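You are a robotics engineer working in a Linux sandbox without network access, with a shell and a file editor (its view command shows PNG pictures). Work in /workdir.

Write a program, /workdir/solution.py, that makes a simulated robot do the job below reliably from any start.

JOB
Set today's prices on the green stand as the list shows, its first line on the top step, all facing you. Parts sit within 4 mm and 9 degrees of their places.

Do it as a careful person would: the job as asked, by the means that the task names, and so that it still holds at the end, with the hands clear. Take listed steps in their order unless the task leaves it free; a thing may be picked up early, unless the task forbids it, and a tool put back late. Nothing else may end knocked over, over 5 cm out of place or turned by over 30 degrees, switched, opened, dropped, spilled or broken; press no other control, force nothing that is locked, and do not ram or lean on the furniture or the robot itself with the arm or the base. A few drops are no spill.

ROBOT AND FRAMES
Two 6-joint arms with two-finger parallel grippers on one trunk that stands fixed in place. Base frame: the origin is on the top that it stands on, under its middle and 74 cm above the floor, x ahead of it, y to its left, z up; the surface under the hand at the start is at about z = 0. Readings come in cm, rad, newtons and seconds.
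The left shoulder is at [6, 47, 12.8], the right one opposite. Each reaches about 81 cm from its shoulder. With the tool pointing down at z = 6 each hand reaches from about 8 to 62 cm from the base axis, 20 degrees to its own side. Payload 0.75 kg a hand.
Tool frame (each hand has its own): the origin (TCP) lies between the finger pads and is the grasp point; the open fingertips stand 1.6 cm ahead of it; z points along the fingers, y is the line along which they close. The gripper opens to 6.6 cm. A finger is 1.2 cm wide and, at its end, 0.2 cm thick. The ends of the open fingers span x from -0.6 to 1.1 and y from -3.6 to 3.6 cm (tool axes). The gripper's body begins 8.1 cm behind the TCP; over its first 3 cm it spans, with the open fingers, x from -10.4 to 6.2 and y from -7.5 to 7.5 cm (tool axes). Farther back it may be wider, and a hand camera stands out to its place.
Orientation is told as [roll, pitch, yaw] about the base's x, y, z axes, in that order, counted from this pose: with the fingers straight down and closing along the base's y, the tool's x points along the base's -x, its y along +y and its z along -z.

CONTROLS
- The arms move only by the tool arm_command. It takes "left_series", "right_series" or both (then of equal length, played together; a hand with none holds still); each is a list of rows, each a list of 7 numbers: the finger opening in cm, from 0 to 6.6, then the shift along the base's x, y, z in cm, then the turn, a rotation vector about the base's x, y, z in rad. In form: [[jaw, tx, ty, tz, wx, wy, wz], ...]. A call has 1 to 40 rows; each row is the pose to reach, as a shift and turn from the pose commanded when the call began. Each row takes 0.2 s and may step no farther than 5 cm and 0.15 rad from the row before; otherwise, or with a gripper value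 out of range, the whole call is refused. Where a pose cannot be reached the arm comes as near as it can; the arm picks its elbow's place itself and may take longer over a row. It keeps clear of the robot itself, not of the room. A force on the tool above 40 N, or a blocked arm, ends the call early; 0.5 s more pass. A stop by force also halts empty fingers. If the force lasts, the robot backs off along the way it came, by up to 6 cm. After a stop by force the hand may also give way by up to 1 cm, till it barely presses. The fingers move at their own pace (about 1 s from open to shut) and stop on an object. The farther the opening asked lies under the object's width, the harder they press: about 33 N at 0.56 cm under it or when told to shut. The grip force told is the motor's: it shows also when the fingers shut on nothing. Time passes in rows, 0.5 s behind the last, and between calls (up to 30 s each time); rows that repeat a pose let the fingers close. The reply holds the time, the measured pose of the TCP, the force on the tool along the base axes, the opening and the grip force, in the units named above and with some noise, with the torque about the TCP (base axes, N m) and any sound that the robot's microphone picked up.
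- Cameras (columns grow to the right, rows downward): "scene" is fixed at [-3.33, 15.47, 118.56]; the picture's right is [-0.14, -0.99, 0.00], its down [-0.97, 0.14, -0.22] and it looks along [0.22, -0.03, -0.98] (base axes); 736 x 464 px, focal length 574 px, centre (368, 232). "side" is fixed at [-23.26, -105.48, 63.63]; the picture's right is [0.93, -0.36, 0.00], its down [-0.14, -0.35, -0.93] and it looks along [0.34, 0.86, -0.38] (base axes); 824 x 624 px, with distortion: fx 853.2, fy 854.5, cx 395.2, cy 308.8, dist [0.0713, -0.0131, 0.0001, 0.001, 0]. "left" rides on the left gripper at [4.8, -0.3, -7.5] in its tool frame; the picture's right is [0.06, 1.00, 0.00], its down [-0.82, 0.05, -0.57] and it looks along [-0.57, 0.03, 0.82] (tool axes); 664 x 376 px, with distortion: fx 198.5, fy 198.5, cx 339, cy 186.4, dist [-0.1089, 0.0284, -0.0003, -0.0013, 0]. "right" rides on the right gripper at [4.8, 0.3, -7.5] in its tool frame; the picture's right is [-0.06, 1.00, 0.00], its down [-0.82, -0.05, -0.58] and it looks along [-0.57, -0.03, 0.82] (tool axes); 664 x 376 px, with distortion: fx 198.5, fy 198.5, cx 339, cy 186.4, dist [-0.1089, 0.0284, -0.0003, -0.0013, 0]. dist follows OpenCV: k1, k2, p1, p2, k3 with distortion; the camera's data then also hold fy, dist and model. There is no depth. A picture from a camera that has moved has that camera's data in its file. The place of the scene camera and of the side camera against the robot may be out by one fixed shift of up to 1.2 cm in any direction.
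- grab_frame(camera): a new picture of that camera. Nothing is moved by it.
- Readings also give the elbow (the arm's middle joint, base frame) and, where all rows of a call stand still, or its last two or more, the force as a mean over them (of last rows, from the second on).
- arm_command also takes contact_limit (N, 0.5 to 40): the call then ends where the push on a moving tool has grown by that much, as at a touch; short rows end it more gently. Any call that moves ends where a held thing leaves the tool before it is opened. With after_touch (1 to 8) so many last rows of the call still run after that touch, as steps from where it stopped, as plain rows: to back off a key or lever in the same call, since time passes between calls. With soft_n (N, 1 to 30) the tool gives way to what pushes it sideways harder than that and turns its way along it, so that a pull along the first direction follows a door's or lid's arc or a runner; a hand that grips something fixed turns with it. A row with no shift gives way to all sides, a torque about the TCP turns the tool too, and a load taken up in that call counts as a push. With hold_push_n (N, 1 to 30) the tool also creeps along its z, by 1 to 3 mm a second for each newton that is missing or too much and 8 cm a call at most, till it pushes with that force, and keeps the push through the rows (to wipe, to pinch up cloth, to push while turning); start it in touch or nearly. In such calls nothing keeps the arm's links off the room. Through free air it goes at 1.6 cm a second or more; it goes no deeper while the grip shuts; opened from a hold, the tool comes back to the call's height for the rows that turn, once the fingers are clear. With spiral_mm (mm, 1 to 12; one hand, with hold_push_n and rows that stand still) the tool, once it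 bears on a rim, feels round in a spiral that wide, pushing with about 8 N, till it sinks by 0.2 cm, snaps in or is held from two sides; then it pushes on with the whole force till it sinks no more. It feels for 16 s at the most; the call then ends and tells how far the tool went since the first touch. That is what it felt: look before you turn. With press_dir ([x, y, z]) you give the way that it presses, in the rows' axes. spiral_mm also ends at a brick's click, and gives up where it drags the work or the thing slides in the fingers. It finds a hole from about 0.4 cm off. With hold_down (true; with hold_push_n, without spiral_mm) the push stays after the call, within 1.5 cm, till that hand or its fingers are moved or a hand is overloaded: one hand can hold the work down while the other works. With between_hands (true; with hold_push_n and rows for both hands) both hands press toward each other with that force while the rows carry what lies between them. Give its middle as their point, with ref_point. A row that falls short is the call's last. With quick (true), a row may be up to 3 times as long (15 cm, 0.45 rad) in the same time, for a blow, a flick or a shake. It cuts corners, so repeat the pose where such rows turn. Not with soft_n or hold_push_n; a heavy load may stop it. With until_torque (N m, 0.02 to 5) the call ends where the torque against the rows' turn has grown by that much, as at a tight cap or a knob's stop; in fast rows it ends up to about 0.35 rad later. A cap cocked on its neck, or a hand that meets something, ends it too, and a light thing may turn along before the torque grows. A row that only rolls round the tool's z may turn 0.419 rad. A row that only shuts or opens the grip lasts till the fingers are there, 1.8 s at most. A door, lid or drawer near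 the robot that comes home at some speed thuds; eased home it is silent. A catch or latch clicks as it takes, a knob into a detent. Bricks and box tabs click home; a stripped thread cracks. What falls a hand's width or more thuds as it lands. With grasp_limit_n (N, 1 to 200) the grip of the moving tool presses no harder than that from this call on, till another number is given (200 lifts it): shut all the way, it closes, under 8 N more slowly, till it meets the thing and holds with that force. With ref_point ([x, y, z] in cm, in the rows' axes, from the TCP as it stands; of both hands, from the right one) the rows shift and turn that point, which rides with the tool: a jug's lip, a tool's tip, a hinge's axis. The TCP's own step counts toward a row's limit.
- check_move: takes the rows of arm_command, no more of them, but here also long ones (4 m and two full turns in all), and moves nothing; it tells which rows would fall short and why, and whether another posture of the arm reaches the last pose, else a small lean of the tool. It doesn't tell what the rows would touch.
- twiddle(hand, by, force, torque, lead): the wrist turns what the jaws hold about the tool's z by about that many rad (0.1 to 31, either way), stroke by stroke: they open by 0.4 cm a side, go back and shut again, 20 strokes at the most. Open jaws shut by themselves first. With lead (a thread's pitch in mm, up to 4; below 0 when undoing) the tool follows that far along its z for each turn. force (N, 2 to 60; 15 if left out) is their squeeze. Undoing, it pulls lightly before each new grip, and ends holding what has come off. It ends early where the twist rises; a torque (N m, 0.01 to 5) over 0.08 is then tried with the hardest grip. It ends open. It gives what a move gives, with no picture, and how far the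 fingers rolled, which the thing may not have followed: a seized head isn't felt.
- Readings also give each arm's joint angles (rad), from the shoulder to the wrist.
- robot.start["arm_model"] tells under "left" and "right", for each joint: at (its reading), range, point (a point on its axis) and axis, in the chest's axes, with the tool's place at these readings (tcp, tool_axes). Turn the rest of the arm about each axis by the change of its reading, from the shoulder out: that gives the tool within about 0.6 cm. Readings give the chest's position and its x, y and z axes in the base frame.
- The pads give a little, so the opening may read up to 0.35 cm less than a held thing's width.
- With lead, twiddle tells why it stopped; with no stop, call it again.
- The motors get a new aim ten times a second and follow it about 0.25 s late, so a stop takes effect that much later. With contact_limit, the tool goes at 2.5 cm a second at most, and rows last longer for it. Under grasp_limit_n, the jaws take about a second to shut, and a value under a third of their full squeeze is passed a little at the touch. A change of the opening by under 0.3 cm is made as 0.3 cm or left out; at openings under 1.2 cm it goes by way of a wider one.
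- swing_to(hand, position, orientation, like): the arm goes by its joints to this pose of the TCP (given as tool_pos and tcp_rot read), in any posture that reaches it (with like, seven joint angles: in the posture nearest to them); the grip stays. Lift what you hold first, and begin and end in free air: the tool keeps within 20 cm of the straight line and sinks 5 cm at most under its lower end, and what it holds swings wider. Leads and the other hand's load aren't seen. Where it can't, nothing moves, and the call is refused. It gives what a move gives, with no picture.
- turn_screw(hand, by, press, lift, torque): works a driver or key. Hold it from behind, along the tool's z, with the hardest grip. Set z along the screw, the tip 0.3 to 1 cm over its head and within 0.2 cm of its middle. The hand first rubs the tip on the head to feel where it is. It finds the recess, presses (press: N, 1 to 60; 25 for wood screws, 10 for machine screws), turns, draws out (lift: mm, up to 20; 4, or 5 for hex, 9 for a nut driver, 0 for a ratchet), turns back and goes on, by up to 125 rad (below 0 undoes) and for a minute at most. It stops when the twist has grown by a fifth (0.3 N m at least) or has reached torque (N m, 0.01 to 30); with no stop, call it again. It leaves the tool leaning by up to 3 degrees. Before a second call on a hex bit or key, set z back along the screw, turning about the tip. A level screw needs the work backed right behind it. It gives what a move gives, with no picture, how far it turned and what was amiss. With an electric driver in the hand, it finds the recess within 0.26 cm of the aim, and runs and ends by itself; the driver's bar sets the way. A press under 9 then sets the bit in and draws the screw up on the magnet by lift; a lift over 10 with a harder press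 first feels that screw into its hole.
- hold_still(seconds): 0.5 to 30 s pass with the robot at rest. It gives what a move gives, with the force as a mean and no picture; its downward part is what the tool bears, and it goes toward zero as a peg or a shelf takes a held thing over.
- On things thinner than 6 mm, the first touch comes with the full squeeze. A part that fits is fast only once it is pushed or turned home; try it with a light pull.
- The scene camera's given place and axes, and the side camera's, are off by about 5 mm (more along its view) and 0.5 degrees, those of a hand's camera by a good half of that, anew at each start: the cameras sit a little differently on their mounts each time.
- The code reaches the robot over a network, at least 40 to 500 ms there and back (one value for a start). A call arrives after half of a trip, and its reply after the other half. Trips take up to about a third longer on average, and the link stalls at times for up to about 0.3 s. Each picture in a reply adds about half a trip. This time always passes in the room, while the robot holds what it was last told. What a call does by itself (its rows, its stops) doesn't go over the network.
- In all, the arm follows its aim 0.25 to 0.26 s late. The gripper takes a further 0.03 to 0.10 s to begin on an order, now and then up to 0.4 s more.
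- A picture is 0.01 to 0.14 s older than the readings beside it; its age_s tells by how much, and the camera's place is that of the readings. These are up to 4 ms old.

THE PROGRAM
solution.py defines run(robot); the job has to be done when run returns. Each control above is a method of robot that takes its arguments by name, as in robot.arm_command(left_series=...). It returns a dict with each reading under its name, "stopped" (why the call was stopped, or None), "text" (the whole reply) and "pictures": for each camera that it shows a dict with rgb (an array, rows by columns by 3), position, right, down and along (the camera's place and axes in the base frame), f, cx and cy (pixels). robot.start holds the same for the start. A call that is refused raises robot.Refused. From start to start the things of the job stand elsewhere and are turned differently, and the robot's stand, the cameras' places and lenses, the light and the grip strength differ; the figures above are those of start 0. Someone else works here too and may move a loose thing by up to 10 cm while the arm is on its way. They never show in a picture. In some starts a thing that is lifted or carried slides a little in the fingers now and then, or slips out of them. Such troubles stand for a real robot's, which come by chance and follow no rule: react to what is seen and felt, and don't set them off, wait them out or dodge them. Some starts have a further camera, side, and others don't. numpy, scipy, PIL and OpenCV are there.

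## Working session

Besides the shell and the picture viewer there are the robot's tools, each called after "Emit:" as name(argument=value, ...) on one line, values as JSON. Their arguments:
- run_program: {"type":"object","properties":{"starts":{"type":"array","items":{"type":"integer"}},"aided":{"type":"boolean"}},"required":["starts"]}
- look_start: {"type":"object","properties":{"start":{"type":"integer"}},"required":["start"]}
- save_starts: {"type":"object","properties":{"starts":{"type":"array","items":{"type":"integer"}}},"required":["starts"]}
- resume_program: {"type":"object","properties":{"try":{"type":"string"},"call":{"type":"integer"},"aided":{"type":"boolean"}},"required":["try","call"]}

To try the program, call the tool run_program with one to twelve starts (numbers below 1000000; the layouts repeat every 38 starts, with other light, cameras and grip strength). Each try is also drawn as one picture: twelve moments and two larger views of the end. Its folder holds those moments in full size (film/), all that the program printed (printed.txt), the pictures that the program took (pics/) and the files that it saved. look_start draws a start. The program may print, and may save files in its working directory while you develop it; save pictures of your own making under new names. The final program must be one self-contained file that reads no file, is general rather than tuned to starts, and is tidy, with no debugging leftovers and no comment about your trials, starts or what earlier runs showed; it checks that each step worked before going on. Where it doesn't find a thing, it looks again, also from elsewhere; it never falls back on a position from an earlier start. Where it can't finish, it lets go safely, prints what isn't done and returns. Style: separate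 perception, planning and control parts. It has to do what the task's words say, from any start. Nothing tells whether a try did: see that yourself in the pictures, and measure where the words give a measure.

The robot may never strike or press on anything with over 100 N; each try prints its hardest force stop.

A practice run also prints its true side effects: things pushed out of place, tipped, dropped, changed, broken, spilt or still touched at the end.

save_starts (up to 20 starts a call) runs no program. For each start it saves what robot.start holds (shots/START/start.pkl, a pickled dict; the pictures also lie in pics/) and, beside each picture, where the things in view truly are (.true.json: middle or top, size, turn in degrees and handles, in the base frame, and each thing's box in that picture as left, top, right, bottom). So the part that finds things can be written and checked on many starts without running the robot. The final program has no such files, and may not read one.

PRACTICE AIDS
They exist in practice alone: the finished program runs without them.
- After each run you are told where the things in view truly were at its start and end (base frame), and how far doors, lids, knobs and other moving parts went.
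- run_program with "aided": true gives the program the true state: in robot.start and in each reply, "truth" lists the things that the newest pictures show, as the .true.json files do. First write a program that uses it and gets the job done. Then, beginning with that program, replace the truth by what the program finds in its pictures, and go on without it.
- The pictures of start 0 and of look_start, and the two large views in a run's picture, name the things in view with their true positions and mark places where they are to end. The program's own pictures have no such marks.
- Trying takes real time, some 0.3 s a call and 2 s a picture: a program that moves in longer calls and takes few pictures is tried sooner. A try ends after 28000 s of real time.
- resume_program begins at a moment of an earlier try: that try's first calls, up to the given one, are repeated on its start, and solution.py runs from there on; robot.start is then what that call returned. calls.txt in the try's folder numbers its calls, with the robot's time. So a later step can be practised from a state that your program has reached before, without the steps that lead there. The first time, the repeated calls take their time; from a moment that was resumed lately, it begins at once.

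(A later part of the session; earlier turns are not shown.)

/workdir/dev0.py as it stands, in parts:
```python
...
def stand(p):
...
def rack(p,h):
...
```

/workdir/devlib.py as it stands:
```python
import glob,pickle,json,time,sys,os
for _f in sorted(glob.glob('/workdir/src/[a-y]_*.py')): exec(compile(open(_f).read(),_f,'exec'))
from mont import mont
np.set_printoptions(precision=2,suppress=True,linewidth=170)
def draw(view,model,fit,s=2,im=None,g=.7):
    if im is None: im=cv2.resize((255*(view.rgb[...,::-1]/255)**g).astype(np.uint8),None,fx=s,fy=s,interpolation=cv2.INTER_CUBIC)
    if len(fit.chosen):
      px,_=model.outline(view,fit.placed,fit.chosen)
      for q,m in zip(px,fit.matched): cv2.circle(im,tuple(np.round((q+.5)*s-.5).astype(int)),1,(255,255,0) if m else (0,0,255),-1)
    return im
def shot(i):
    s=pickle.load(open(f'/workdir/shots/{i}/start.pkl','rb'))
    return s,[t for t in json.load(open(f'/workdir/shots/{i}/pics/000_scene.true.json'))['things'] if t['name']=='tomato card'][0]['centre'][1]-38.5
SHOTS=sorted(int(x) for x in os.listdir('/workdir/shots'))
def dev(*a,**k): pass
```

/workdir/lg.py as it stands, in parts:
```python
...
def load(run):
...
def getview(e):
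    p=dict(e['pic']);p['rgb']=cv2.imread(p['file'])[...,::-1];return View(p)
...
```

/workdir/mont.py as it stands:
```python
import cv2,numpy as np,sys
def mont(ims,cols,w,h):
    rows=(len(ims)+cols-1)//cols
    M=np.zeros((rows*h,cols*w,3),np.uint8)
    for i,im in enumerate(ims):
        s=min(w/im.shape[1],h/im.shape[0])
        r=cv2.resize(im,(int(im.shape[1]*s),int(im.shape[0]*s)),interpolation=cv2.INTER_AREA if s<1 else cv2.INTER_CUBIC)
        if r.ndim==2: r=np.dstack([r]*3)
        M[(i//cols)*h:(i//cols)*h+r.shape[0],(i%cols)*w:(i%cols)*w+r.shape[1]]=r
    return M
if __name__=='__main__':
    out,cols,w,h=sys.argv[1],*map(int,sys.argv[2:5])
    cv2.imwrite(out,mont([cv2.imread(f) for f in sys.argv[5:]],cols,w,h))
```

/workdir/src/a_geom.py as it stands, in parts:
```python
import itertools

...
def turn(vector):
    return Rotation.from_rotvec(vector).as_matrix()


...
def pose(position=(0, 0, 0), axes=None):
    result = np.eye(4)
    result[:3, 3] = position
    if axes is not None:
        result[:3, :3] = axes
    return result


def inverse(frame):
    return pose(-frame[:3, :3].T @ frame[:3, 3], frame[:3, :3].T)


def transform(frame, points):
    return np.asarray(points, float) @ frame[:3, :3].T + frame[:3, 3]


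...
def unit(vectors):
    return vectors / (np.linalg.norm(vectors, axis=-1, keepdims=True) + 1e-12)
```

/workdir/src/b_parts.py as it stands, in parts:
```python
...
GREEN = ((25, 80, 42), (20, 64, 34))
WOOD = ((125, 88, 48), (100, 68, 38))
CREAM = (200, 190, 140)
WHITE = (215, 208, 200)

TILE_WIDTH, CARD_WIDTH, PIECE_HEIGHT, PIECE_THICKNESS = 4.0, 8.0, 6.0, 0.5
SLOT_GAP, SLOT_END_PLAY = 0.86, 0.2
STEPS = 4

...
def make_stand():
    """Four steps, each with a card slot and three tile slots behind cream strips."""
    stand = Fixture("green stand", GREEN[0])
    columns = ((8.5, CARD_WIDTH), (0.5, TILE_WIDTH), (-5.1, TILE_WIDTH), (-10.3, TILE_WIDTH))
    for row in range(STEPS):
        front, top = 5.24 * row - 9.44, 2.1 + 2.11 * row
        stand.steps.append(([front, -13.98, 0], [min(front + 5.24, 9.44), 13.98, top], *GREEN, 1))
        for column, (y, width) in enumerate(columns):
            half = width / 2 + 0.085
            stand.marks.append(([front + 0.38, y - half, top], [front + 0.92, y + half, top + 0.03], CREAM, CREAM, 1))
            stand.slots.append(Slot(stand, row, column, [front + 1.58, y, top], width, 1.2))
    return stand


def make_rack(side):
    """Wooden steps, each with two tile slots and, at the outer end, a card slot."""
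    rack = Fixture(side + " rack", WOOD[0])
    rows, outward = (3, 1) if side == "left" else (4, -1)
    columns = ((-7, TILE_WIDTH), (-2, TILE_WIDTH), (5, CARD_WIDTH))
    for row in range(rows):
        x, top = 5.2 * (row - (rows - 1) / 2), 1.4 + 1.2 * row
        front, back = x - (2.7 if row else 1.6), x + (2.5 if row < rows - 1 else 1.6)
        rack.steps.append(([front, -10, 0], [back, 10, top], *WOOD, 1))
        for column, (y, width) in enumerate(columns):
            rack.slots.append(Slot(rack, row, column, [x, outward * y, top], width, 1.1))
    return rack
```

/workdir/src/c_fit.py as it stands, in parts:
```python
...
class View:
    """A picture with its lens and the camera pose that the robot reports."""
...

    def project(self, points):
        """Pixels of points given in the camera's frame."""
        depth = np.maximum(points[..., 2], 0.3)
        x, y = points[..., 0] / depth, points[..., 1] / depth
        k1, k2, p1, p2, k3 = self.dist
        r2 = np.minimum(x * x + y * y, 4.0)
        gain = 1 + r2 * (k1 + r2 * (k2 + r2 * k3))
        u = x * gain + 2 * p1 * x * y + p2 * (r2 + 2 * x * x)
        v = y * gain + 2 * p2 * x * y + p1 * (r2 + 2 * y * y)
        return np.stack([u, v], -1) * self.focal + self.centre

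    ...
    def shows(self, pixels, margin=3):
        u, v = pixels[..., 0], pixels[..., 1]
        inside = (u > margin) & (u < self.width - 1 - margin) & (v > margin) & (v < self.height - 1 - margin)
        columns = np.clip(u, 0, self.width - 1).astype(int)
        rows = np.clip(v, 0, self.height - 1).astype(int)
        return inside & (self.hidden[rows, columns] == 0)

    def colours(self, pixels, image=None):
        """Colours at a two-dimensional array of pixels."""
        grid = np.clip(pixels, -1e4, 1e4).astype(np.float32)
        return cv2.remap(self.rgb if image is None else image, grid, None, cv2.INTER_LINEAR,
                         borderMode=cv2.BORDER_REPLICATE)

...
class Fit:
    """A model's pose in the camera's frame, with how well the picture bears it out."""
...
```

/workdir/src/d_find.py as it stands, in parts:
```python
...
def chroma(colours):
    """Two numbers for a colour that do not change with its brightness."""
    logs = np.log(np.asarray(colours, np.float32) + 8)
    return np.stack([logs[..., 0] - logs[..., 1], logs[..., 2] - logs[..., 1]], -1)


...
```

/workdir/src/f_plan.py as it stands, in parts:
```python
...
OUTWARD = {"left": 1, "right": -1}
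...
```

View /workdir/v/a.png

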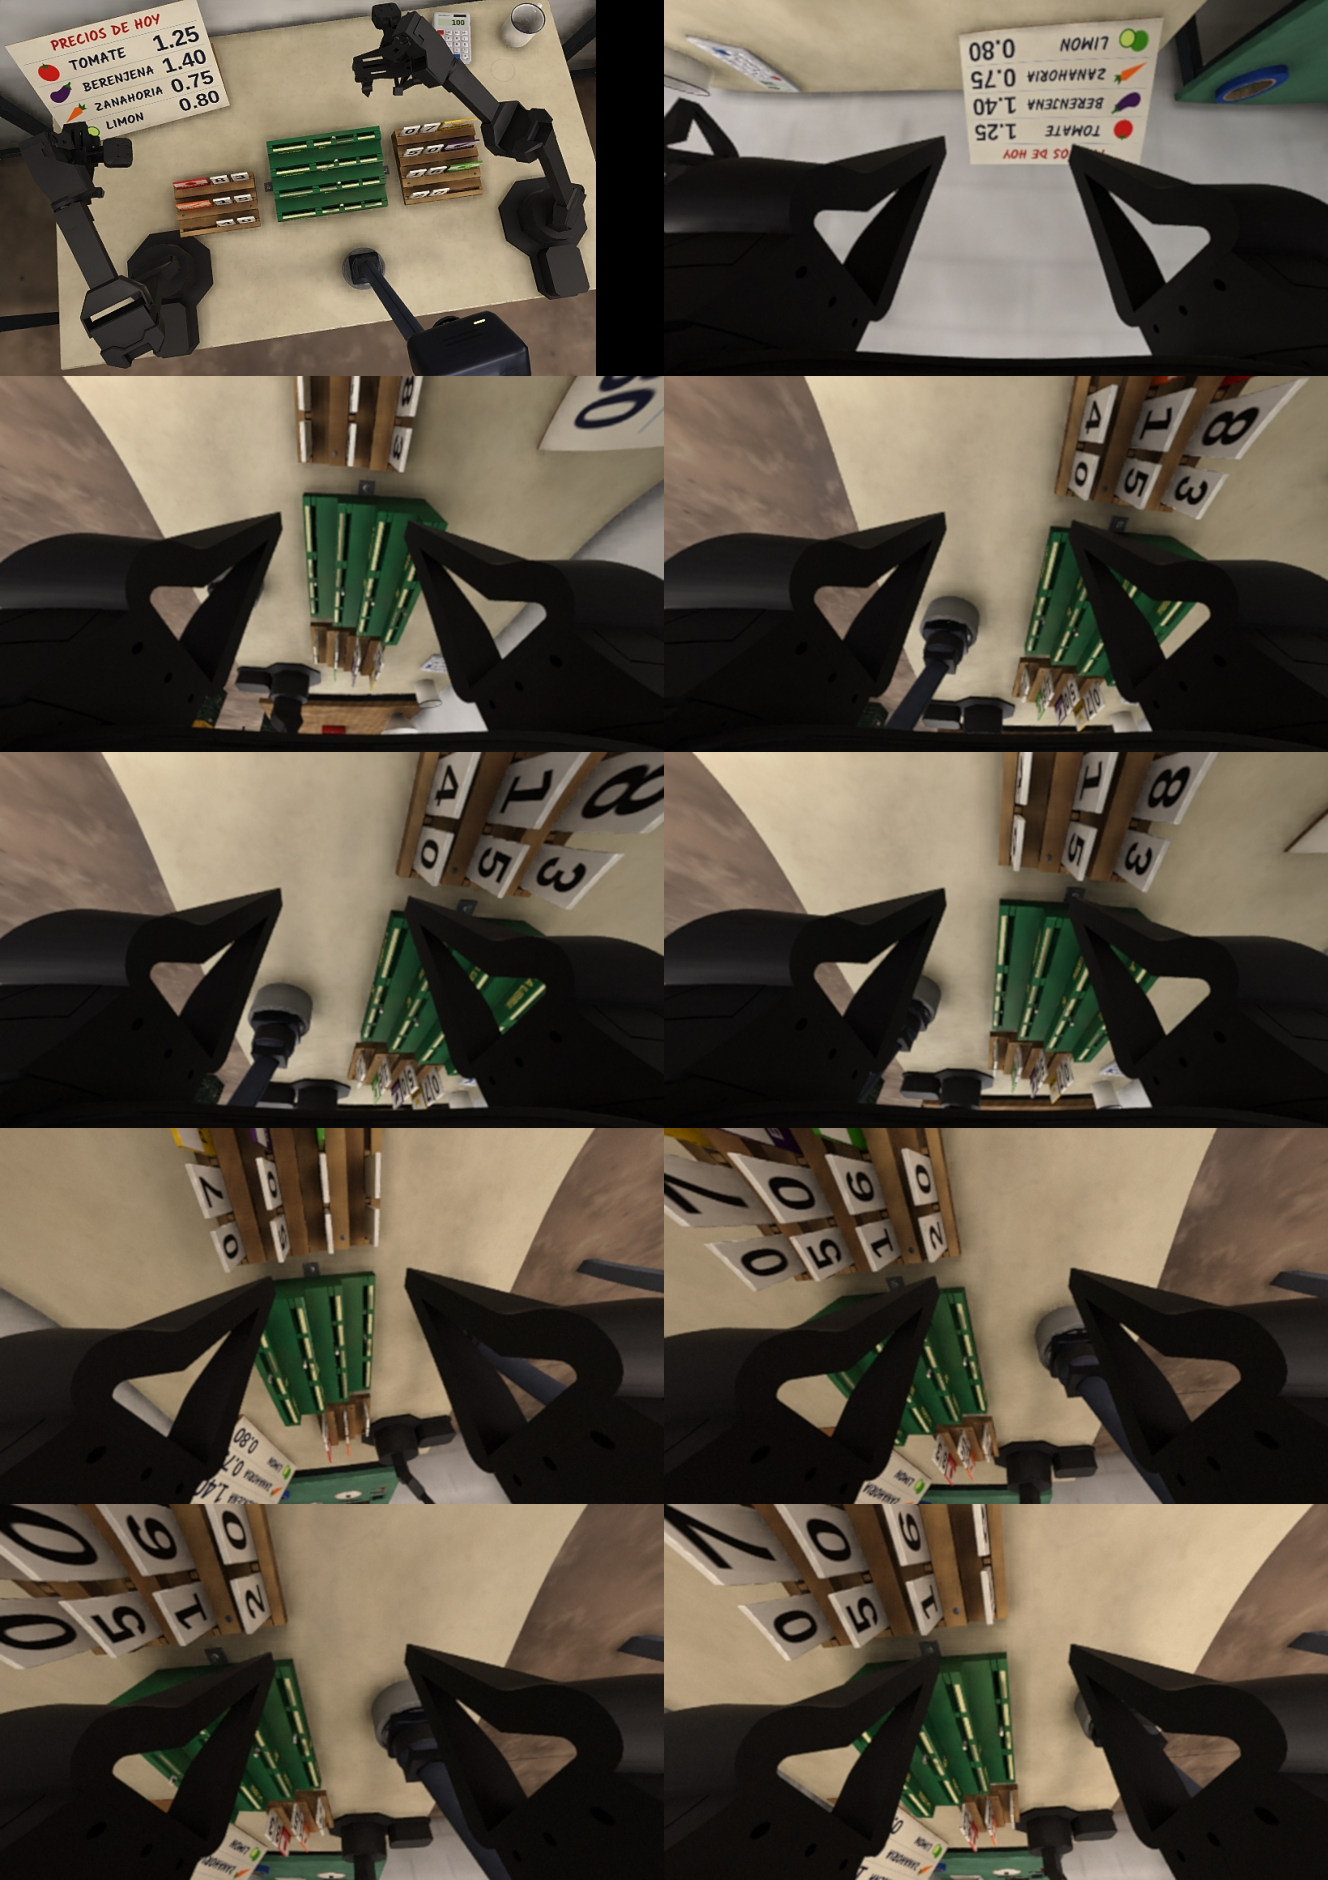

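```bash
cd /workdir && python - <<'E'
from lg import *
L=load('006_start0')
for i,(k,e) in enumerate(L[:40]):
    if k=='arm_command':
        s=list(e['args'])[0].split('_')[0];r=e['reply']
        print(i,s,len(e['args'][s+'_series']),r['time_s'],r[s+'_tool_pos'],r[s+'_tcp_rot'],r[s+'_joint angles'])
print(L[4][1]['reply']['text'][:900])
print(L[0][1]['reply']['arm_model']['right']['range'])
for t in L[7][1]['reply']['truth']:
    if 'tile' not in t['name'] and 'card' not in t['name']: print(t)
E
head -12 runs/006_start0/calls.txt
```

```text
1 left 20 4.7 [24.98, 52.06, 27.28] [-0.031, -0.016, -1.566] [-0.267, -0.501, 0.0, 1.895, 0.005, 1.782, -1.833]
4 right 20 6.2 [34.74, -6.58, 27.47] [0.0, 0.0, 0.003] [0.953, 0.717, 0.0, 0.295, 0.002, 2.131, 0.949]
8 left 20 16.6 [22.02, 40.2, 37.92] [0.019, -0.812, -0.011] [1.356, -0.862, 0.0, 1.916, -0.815, 1.787, 1.042]
10 left 20 21.7 [24.77, 51.96, 27.11] [-0.014, -0.007, -1.555] [-0.262, -0.524, 0.0, 1.916, 0.003, 1.763, -1.817]
11 left 11 24.6 [21.01, 24.67, 22.36] [0.004, 0.012, -1.574] [0.986, -0.291, 0.0, 1.894, -0.01, 1.548, -0.588]
14 left 6 27.3 [9.6, 25.52, 17.1] [0.018, 0.063, -1.559] [1.429, -0.41, 0.0, 2.169, -0.026, 1.442, -0.127]
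17 left 3 29.1 [9.62, 25.5, 13.64] [0.023, 0.037, -1.562] [1.429, -0.396, 0.0, 2.278, -0.03, 1.295, -0.124]
20 left 4 31.0 [15.89, 25.56, 15.26] [0.024, 0.031, -1.561] [1.168, -0.36, 0.0, 2.192, -0.035, 1.33, -0.384]
23 left 14 35.1 [25.19, 52.91, 27.35] [-0.006, 0.035, -1.56] [-0.262, -0.511, 0.0, 1.901, -0.037, 1.749, -1.831]
24 right 18 39.4 [21.52, -16.11, 20.94] [0.014, 0.04, 1.575] [1.108, -0.016, 0.0, 1.653, -0.005, 1.548, -0.466]
27 right 6 42.1 [9.23, -14.87, 16.83] [-0.07, 0.042, 1.576] [1.515, -0.075, 0.0, 1.861, -0.073, 1.395, -0.047]
30 right 3 44.0 [8.87, -14.04, 13.98] [-0.071, -0.019, 1.585] [1.527, -0.063, 0.0, 1.946, -0.075, 1.237, -0.035]
33 right 4 46.0 [15.07, -14.34, 15.15] [-0.065, -0.011, 1.579] [1.335, -0.051, 0.0, 1.89, -0.063, 1.278, -0.227]
36 right 16 50.4 [24.5, -49.63, 27.13] [-0.066, 0.016, 1.567] [-0.134, -0.6, 0.0, 1.965, -0.007, 1.709, -1.705]
38 right 12 53.6 [21.14, -29.43, 13.11] [-0.087, -0.318, 1.599] [0.695, -0.557, 0.0, 2.445, 0.23, 0.997, -0.993]
time_s: 6.2
left_tool_pos: [24.98, 52.07, 27.27]
left_tcp_rot: [-0.031, -0.016, -1.566]
left_wrist_force: [2.0, 0.2, 1.9]
left_ft_torque: [-0.01, 0.18, 0.0]
left_gripper_width: 6.6
left_finger_force: 0.0
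left_joint angles: [-0.267, -0.501, 0.0, 1.895, 0.005, 1.782, -1.833]
left_elbow: [-2.9, 44.61, 42.0]
right_tool_pos: [34.74, -6.58, 27.47]
right_tcp_rot: [0.0, 0.0, 0.003]
right_wrist_force: [-1.8, -2.4, -2.3]
right_ft_torque: [0.11, -0.09, -0.02]
right_gripper_width: 6.6
right_finger_force: 0.1
right_joint angles: [0.953, 0.717, 0.0, 0.295, 0.002, 2.131, 0.949]
right_elbow: [19.99, -27.3, 31.49]
right hand out of reach, approached as far as the arm can: row 2 (row 2: joint 5 at its end (1 is at the shoulder); short by 1.2 cm and 0.0 rad)
right joints allow a turn about the tool's z of: [2.094, -4.014]
chest position: [-0.0, 0.0, 12.8]
chest axes: [[1.0, 0.0, 0.0], [0.0, 1.0, 0.0], [0.0
[[-3.05433, 3.05433], [-1.81514, 1.22173], [0.0, 0.0], [0.03491, 3.10669], [-3.05433, 3.05433], [-1.8326, 2.19911], [-3.05433, 3.05433]]
1 4.7 s arm_command
2 4.9 s grab_frame
3 6.2 s arm_command
4 6.4 s grab_frame
5 6.8 s grab_frame
6 16.6 s arm_command
7 16.9 s grab_frame
8 21.7 s arm_command
9 24.6 s arm_command
10 24.9 s grab_frame
11 27.3 s arm_command
12 27.6 s grab_frame
```

```bash
cd /workdir && python - <<'E'
import re
s=open('src/b_parts.py').read()
s=s.replace('''        front, top = 5.24 * row - 9.44, 2.1 + 2.11 * row
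        stand.steps.append(([front, -13.98, 0], [min(front + 5.24, 9.44), 13.98, top], *GREEN, 1))''','''        front, top = ROW_PITCH * row - 9.4, 2.0 + 2.2 * row
        stand.steps.append(([front, -14, 0], [min(front + ROW_PITCH, 9.4), 14, top], *GREEN, 1))''')
s=s.replace("half = width / 2 + 0.085","half = width / 2 + 0.09").replace("[front + 1.58, y, top], width, 1.2)","[front + 1.6, y, top], width, 1.6)")
s=s.replace("5.2 * (row - (rows - 1) / 2), 1.4 + 1.2 * row","ROW_PITCH * (row - (rows - 1) / 2), 1.5 + 1.2 * row").replace("top], width, 1.1)","top], width, 1.2)")
s=s.replace("SLOT_GAP, SLOT_END_PLAY = 0.86, 0.2\nSTEPS = 4","SLOT_GAP, SLOT_END_PLAY = 0.87, 0.2\nROW_PITCH = 5.2\nSTEPS = 4")
open('src/b_parts.py','w').write(s)
E
cat > t18.py <<'E'
from lg import *
L=load('006_start0')
DIG={'left':[[0,4],[5,1],[3,8]],'right':[[2,0],[1,6],[5,0],[0,7]]}
ys,zs=np.meshgrid(np.linspace(2,-2,81),np.linspace(6,0,121));G=np.stack([np.full_like(ys,-.25),ys,zs],-1)
ims=[];keep=[]
for i in (16,19,29,32):
    e=L[i][1];v=getview(e);rack=make_rack(e['side'])
    for s in rack.slots:
        if s.width==4:
            px=v.project(transform(e['fit']['placed'],G+s.floor));im=v.colours(px)*v.shows(px,0)[...,None]
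            ims.append(im[...,::-1].astype(np.uint8));keep.append((DIG[e['side']][s.row][s.column],im.mean(2)))
cv2.imwrite('v/a.png',mont(ims,14,90,130));pickle.dump(keep,open('v/faces.pkl','wb'))
E
python t18.py
```

```text
(no output)
```

View /workdir/v/a.png

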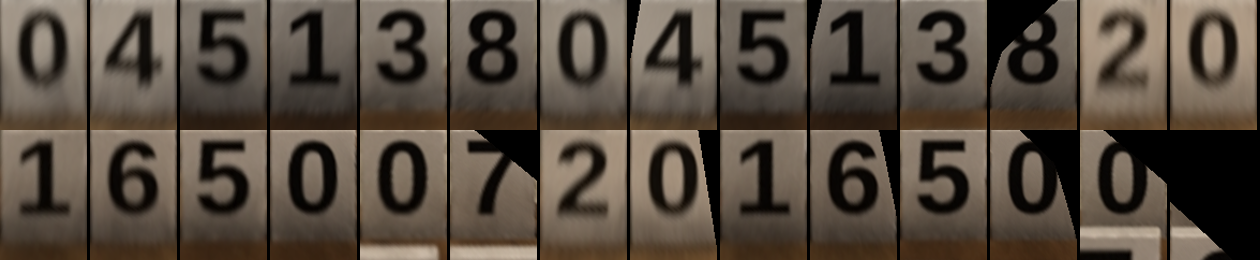

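```bash
cd /workdir && cat > t19.py <<'E'
from lg import *
K=pickle.load(open('v/faces.pkl','rb'))
best={0:17,1:14,2:20,3:10,4:7,5:24,6:15,7:19,8:5}
rows=['']*12;T={}
for d,i in best.items():
    g=K[i][1].astype(np.float32);assert K[i][0]==d
    if d==7: g[g==0]=150;g[11:22,50:64]=15;g[22:26,50:61]=15
    bg=cv2.blur(cv2.morphologyEx(g,cv2.MORPH_CLOSE,np.ones((25,25))),(9,9));ink=np.clip((1-g/bg-.08)/.75,0,1)
    n,lab,st,_=cv2.connectedComponentsWithStats((ink>.5).astype(np.uint8)[:88,6:75]);j=1+st[1:,4].argmax();x,y,w,h=st[j,:4];print(d,x+6,y,w,h)
    c=x+6+w/2
    big=cv2.getRectSubPix(ink.astype(np.float32),(51,int(h)),(c-.5,y+h/2-.5));T[d]=cv2.resize(big,(9,12),interpolation=cv2.INTER_AREA)
T[9]=T[6][::-1,::-1]
for r in range(12): print(' '.join(''.join('.+#'[int(v>.28)+int(v>.66)] for v in T[d][r]) for d in range(10)))
E
python t19.py
```

```text
0 17 10 46 68
1 20 11 44 67
2 17 11 45 67
3 16 10 47 68
4 14 11 52 68
5 17 10 47 68
6 17 11 46 67
7 16 10 48 69
8 16 10 47 68
..+###+.. ..+##+... ..+###+.. ..+###+.. ....+##+. .#######. ..+####.. +###+.+#+ ..#####.. ..+###+..
.+#####+. .+####... .###+###. .#######. ....###+. .#######. .+######. +####+### .###+###. .###+##+.
.##+.+##. +#+###... .##+..##+ +##...##. ...+###+. .##...... .##+..#+. ......##. +##...##+ +##..+##.
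+##...##+ ...+##... .++...##+ ......##+ ..+#++#+. .##...... .##...... .....##+. .##...##+ +##...##+
+##...##+ ...+##... .....+##. .....+##. ..##.+#+. +##+##+.. +##.+++.. ....+##.. .##+.+##. +##...##+
+##...##+ ...+##... .....##+. ...+###.. .+#+.+#+. +#######. +#######. ....##+.. ..#####.. +##+.+##+
+##...##+ ...+##... ....##+.. ...+###+. +#+..+#+. .++..+##+ +##+.+##+ ...+##... .###+###. .#######+
+##...##+ ...+##... ..+##+... ......##+ ##+..###. ......### +##...##+ ...##+... +##...##+ ..+++.##+
+##...##. ...+##... ..##+.... .++...##+ ######### ......##+ +##...##+ ..+##.... +##...##+ ......##.
.##..+##. ...+##... .###..... +##...##+ +++++###+ +##...##+ .##+..##+ ..+##.... +##...##+ .+#..+##.
.+#####+. .++###++. +###++++. .#######. .....+##. .#######. .+##+###. ..###.... .#######. .######+.
..+###+.. +#######+ +##++++++ ..+####.. .....+#+. ..####+.. ..+###+.. ..##+.... ..+####.. ..####+..
```

```bash
cd /workdir && python - <<'E'
from devlib import *
ims=[shot(i)[0]['pictures']['scene']['rgb'][:260,:420,::-1] for i in (2,3,4,5,7,9,12,16,20,24,27,30)]
cv2.imwrite('v/a.png',mont(ims,3,420,260))
E
```

```text
(no output)
```

View /workdir/v/a.png

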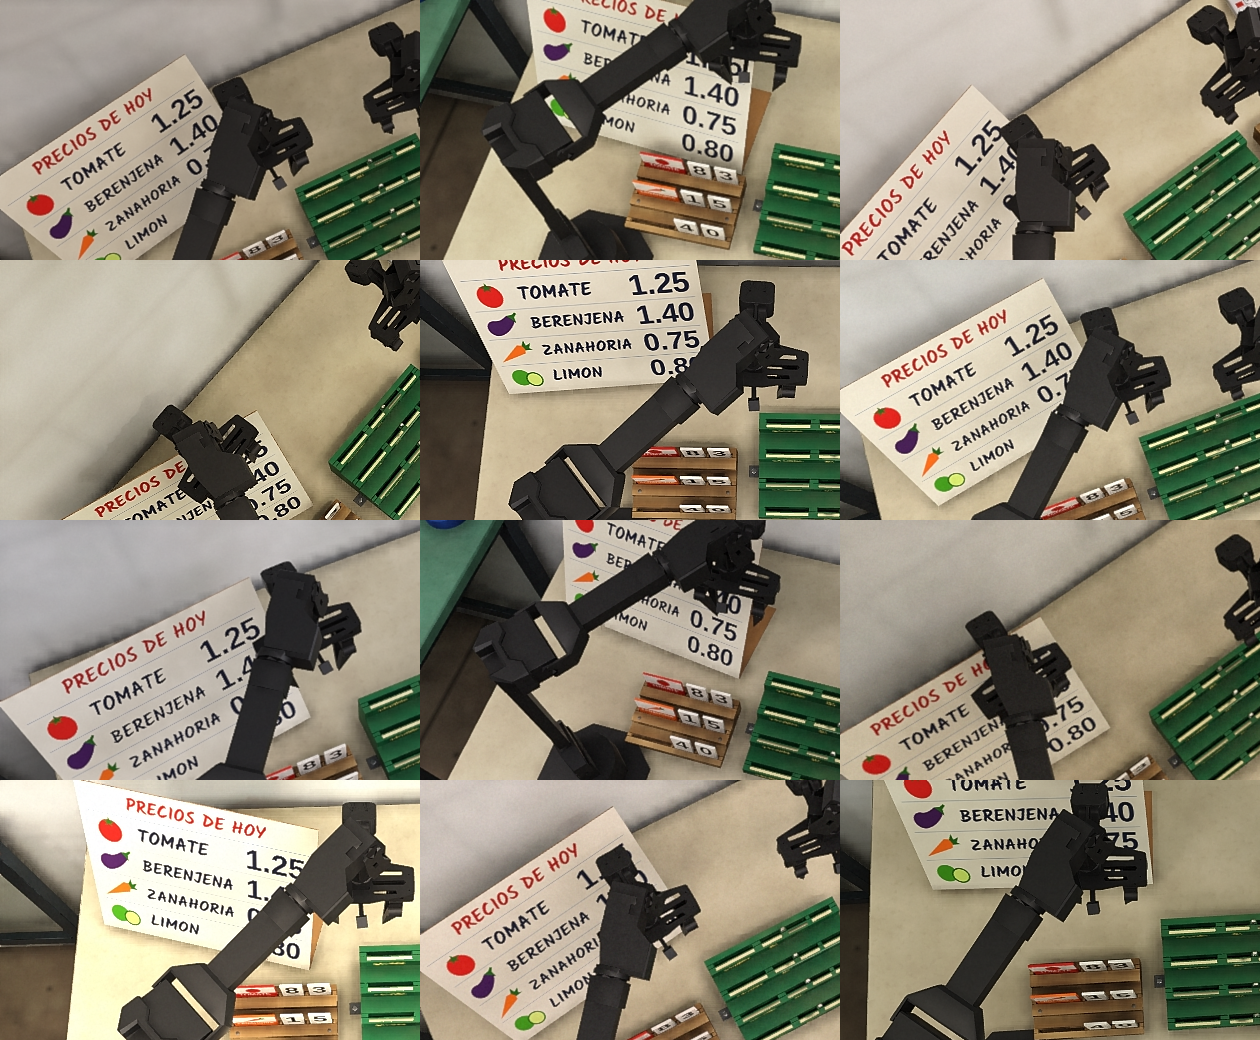

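```bash
cd /workdir && cat > src/e_read.py <<'E'


# =============================================================================
# Perception: reading the list, the tiles and the cards
# =============================================================================

FONT = """
..+###+.. ..+##+... ..+###+.. ..+###+.. ....+##+. .#######. ..+####.. +#######+ ..#####.. ..+###+..
.+#####+. .+####... .###+###. .#######. ....###+. .#######. .+######. +#######+ .###+###. .###+##+.
.##+.+##. +#+###... .##+..##+ +##...##. ...+###+. .##...... .##+..#+. ......##. +##...##+ +##..+##.
+##...##+ ...+##... .++...##+ ......##+ ..+#++#+. .##...... .##...... .....##+. .##...##+ +##...##+
+##...##+ ...+##... .....+##. .....+##. ..##.+#+. +##+##+.. +##.+++.. ....+##.. .##+.+##. +##...##+
+##...##+ ...+##... .....##+. ...+###.. .+#+.+#+. +#######. +#######. ....##+.. ..#####.. +##+.+##+
+##...##+ ...+##... ....##+.. ...+###+. +#+..+#+. .++..+##+ +##+.+##+ ...+##... .###+###. .#######+
+##...##+ ...+##... ..+##+... ......##+ ##+..###. ......### +##...##+ ...##+... +##...##+ ..+++.##+
+##...##+ ...+##... ..##+.... .++...##+ ######### ......##+ +##...##+ ..+##.... +##...##+ ......##.
.##+.+##. ...+##... .###..... +##...##+ +++++###+ +##...##+ .##+..##+ ..+##.... +##...##+ .+#..+##.
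.+#####+. .++###++. +###++++. .#######. .....+##. .#######. .+##+###. ..###.... .#######. .######+.
..+###+.. +#######+ +#######+ ..+####.. .....+#+. ..####+.. ..+###+.. ..##+.... ..+####.. ..####+..
"""
GLYPHS = [cv2.resize(np.pad(np.float32([[".+#".index(mark) for mark in row] for row in glyph]), 1), None, fx=2, fy=2)
          for glyph in zip(*(line.split() for line in FONT.strip().splitlines()))]
GLYPH_GRID = np.stack(np.meshgrid(np.arange(-13.5, 14), np.arange(-16.5, 17)), -1) / 24
DIGIT_HEIGHT, DIGIT_MIDDLE, DIGIT_ADVANCE = 3.38, 3.8, 0.785
LEGIBLE, CLEAR_LEAD = 0.78, 0.04


def darkness(rgb, stroke):
    """How much darker than its ground each pixel is, for marks thinner than stroke pixels."""
    grey = rgb.mean(2) + 2
    return 1 - grey / cv2.blur(cv2.morphologyEx(grey, cv2.MORPH_CLOSE, np.ones((stroke, stroke))), (3, 3))


def read_digit(patch):
    """The digit in a patch sampled on GLYPH_GRID and how well it matches (0 when in doubt)."""
    scores = np.array([cv2.matchTemplate(patch, glyph, cv2.TM_CCOEFF_NORMED).max() for glyph in GLYPHS])
    second, best = np.argsort(scores)[-2:]
    sure = scores[best] > max(LEGIBLE, scores[second] + CLEAR_LEAD)
    return int(best), float(scores[best]) * sure


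def hue(colour):
    return float(cv2.cvtColor(np.float32([[colour]]), cv2.COLOR_RGB2HSV)[0, 0, 0])


def hue_gap(first, second):
    return abs((hue(first) - hue(second) + 180) % 360 - 180)


class Line:
    """One line of the list: its three digits, its picture's colour and where it lies in the view."""

    def __init__(self, digits, score, origin, axes):
        self.digits, self.score, self.origin, self.axes = digits, score, origin, axes
        self.colour = None


def price_shapes(marked):
    """Groups of three blobs that are spaced like the digits of 0.00 round a point."""
    count, labels, stats, centres = cv2.connectedComponentsWithStats(marked.astype(np.uint8), connectivity=4)
    areas, sizes = stats[:, 4], stats[:, 2:4].max(1)
    for point in np.flatnonzero((areas >= 2) & (areas < 150) & (sizes ** 2 <= 2.5 * areas)):
        apart = np.linalg.norm(centres - centres[point], axis=1)
        near = np.flatnonzero((areas > max(3 * areas[point], 20)) & (sizes < 90) & (apart < 2.5 * sizes))
        for trio in itertools.permutations(near[np.argsort(apart[near])[:6]], 3):
            first, second, third, dot = centres[[*trio, point]] @ [1, 1j]
            if (abs((second - first) / (third - first) - 0.6) < 0.13
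                    and abs((dot - first) / (third - first) - (0.3 + 0.19j)) < 0.15):
                yield [np.argwhere(labels == label)[:, ::-1] for label in trio]


def read_price(view, ink, blobs):
    """The line whose price these blobs spell, or None."""
    centres = np.array([blob.mean(0) for blob in blobs])
    for _ in range(3):
        along = unit(centres[2] - centres[0])
        frame = np.array([along, [-along[1], along[0]]])
        spans = np.array([[(blob @ frame.T).min(0), (blob @ frame.T).max(0)] for blob in blobs])
        centres = spans.mean(1) @ frame
    height = np.median(spans[:, 1, 1] - spans[:, 0, 1]) + 0.6
    right = (centres[2] - centres[0]) / (2.5 * DIGIT_ADVANCE)
    best = None
    for slant in np.linspace(-0.6, 0.6, 11):
        axes = np.array([right, height * (frame[1] + slant * frame[0])])
        digits, scores = zip(*(read_digit(view.colours(centre + GLYPH_GRID @ axes, ink)) for centre in centres))
        if min(scores) > 0 and (best is None or sum(scores) > best.score):
            best = Line(digits, sum(scores), centres[0], axes)
    return best


def read_icon(view, line):
    """The colour of the first picture to the left of a line's price, against white paper; or None."""
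    grid = np.stack(np.meshgrid(np.arange(0, -13, -0.05), np.arange(-0.9, 0.91, 0.05)), -1)
    strip = view.colours(line.origin + grid @ line.axes) * view.shows(line.origin + grid @ line.axes, 0)[..., None]
    paper = np.percentile(strip[:, :30].reshape(-1, 3), 80, axis=0)
    coloured = (np.linalg.norm(chroma(strip) - chroma(paper), axis=2) > 0.55).astype(np.uint8)
    disc = cv2.getStructuringElement(cv2.MORPH_ELLIPSE, (7, 7))
    count, labels, stats, centres = cv2.connectedComponentsWithStats(cv2.morphologyEx(coloured, cv2.MORPH_OPEN, disc))
    for label in 1 + np.argsort(centres[1:, 0]):
        blob = (labels == label).astype(np.uint8)
        if stats[label, 4] < 80 or abs(centres[label, 1] - len(strip) / 2) > 12:
            continue
        around = (cv2.dilate(blob, disc, iterations=2) > cv2.dilate(coloured, disc))
        if around.any() and np.mean(strip[around].mean(1) > 0.5 * paper.mean()) > 0.8:
            return np.median(strip[blob > 0], axis=0) * np.array(PAPER) / paper
        return None


def read_list(view):
    """The lines of the price list from first to last, or None unless the view shows them all."""
    view = view.straightened()
    ink = darkness(view.rgb, 15)
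    found = [read_price(view, ink, blobs) for level in (0.3, 0.45, 0.6) for blobs in price_shapes(ink > level)]
    lines = []
    for line in sorted(filter(None, found), key=lambda line: -line.score):
        if all(np.linalg.norm(line.origin - other.origin) > np.linalg.norm(other.axes[1]) for other in lines):
            line.colour = read_icon(view, line)
            lines.append(line)
    dev("list", lines=str([(l.digits, round(l.score / 3, 2), None if l.colour is None else round(hue(l.colour))) for l in lines]))  # DEV
    lines = [line for line in lines if line.colour is not None]
    if len(lines) != STEPS:
        return None
    return sorted(lines, key=lambda line: line.origin @ lines[0].axes[1])


def read_tile(view, placed):
    """The digit on a tile at this pose in the camera's frame, and how well it matches."""
    across, down = np.moveaxis(GLYPH_GRID * DIGIT_HEIGHT, -1, 0)
    face = np.stack([np.full_like(across, -PIECE_THICKNESS / 2), -across, DIGIT_MIDDLE - down], -1)
    pixels = view.project(transform(placed, face))
    facing = -unit(inverse(placed)[:3, 3] - [0, 0, DIGIT_MIDDLE])[0]
    if facing < 0.17 or view.shows(pixels, 0).mean() < 0.93:
        return None, 0.0
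    return read_digit(darkness(view.colours(pixels), 11))


def read_card(view, placed):
    """The colour of the rim of a card at this pose in the camera's frame: (seen at all, colour or None)."""
    rim = np.linspace([0, -0.4 * CARD_WIDTH, PIECE_HEIGHT], [0, 0.4 * CARD_WIDTH, PIECE_HEIGHT], 20)
    pixels = view.project(transform(placed, rim))
    pixels = pixels[view.shows(pixels)]
    if len(pixels) < 8:
        return False, None
    colour = np.median(view.colours(pixels[None])[0], axis=0)
    bare = np.linspace(chroma(WHITE), 1.3 * chroma(WOOD[0]), 10)
    return True, colour if np.linalg.norm(chroma(colour) - bare, axis=1).min() > 0.4 else None
E
python - <<'E'
s=open('/workdir/src/c_fit.py').read()
s=s.replace('''    def project(self, points):''','''    def straightened(self):
        """The same view through a lens without distortion."""
        lens = np.array([[self.focal[0], 0, self.centre[0]], [0, self.focal[1], self.centre[1]], [0, 0, 1]])
        view = copy.copy(self)
        view.rgb, view.dist = cv2.undistort(self.rgb, lens, self.dist), np.zeros(5)
        return view

    def project(self, points):''')
open('/workdir/src/c_fit.py','w').write(s)
s=open('/workdir/src/a_geom.py').read()
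s=s.replace("import itertools","import copy\nimport itertools")
open('/workdir/src/a_geom.py','w').write(s)
s=open('/workdir/src/b_parts.py').read()
s=s.replace("WHITE = (215, 208, 200)","WHITE = (215, 208, 200)\nPAPER = (215, 205, 185)")
open('/workdir/src/b_parts.py','w').write(s)
E
cat > t20.py <<'E'
import devlib
from lg import *
devlib.dev=lambda k,lines:print(lines)
L=load('006_start0')
for i in (7,9):
    t=time.time();read_list(getview(L[i][1]));print(time.time()-t)
for i in SHOTS:
    print(i,end=' ');read_list(View(shot(i)[0]['pictures']['scene']))
E
python t20.py | tr -d ' '
```

```text
[((0,8,0),np.float64(0.94),None),((0,7,5),np.float64(0.94),20),((1,4,0),np.float64(0.93),285),((1,2,5),np.float64(0.93),2)]
7.100606679916382
[((0,7,5),np.float64(0.96),21),((1,4,0),np.float64(0.96),285),((1,2,5),np.float64(0.95),2),((0,8,0),np.float64(0.94),92)]
0.9573409557342529
0[((0,7,5),np.float64(0.94),21),((1,4,0),np.float64(0.93),284),((1,2,5),np.float64(0.93),2)]
1[((0,8,0),np.float64(0.95),100),((0,7,5),np.float64(0.93),21)]
2[((1,2,5),np.float64(0.95),2),((1,4,0),np.float64(0.95),284)]
3[((0,7,5),np.float64(0.95),None),((1,4,0),np.float64(0.94),288),((0,8,0),np.float64(0.91),None)]
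4[((1,2,5),np.float64(0.88),3)]
5[]
6[((0,8,0),np.float64(0.94),100)]
7[((0,7,5),np.float64(0.93),23),((1,2,5),np.float64(0.92),2),((1,4,0),np.float64(0.92),284)]
8[]
9[((1,2,5),np.float64(0.95),2),((1,4,0),np.float64(0.94),285)]
10[]
11[((1,2,5),np.float64(0.93),2)]
12[((1,2,5),np.float64(0.95),2)]
13[]
14[((1,2,5),np.float64(0.93),3),((1,4,0),np.float64(0.9),287)]
15[]
16[((0,7,5),np.float64(0.95),22),((0,8,0),np.float64(0.95),None)]
17[]
18[((0,8,0),np.float64(0.88),99)]
19[((1,2,5),np.float64(0.95),2)]
20[((0,8,0),np.float64(0.9),100)]
21[((0,8,0),np.float64(0.91),99)]
22[((1,4,0),np.float64(0.93),292),((1,2,5),np.float64(0.93),3)]
23[]
24[]
25[]
26[((1,2,5),np.float64(0.91),2)]
27[]
28[((0,8,0),np.float64(0.93),97)]
29[]
30[]
31[((1,2,5),np.float64(0.94),2),((1,4,0),np.float64(0.94),283),((0,7,5),np.float64(0.93),21)]
32[]
33[]
34[]
35[((0,8,0),np.float64(0.95),100)]
36[((1,4,0),np.float64(0.94),292),((0,8,0),np.float64(0.92),None),((1,2,5),np.float64(0.92),4)]
37[]
38[((0,7,5),np.float64(0.95),26),((1,2,5),np.float64(0.95),3),((1,4,0),np.float64(0.93),293)]
41[((0,8,0),np.float64(0.9),None)]
```

```bash
cd /workdir && cat > t21.py <<'E'
from lg import *
L=load(sys.argv[1]);ims=[]
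for i,(k,e) in enumerate(L):
    if k=='move': hold=None;n=0;mv=e
    if k=='look': mount=e['mount']
    if k=='held':
        if hold is None: j=e['jump'];hold=e['fit']['placed']@inverse(pose(j[:3],turn(j[3:])))
        n+=1
        if n==5:
            v=getview(e);im=draw(v,None,Fit(None),2.5);w=2 if mv['dst'][1] else 4;o=OUTWARD[mv['side']]
            for q in v.project(transform(hold,[[0,o*w,0],[0,o*w,6],[0,-o*w,6]])):
                q=np.round((q+.5)*2.5-.5).astype(int);cv2.line(im,(q[0]-30,q[1]),(q[0]-18,q[1]),(255,255,0))
            c=q[0];ims.append(im[0:700,c-45:c+40])
cv2.imwrite('v/a.png',np.hstack(ims))
E
python t21.py 006_start0
```

```text
(no output)
```

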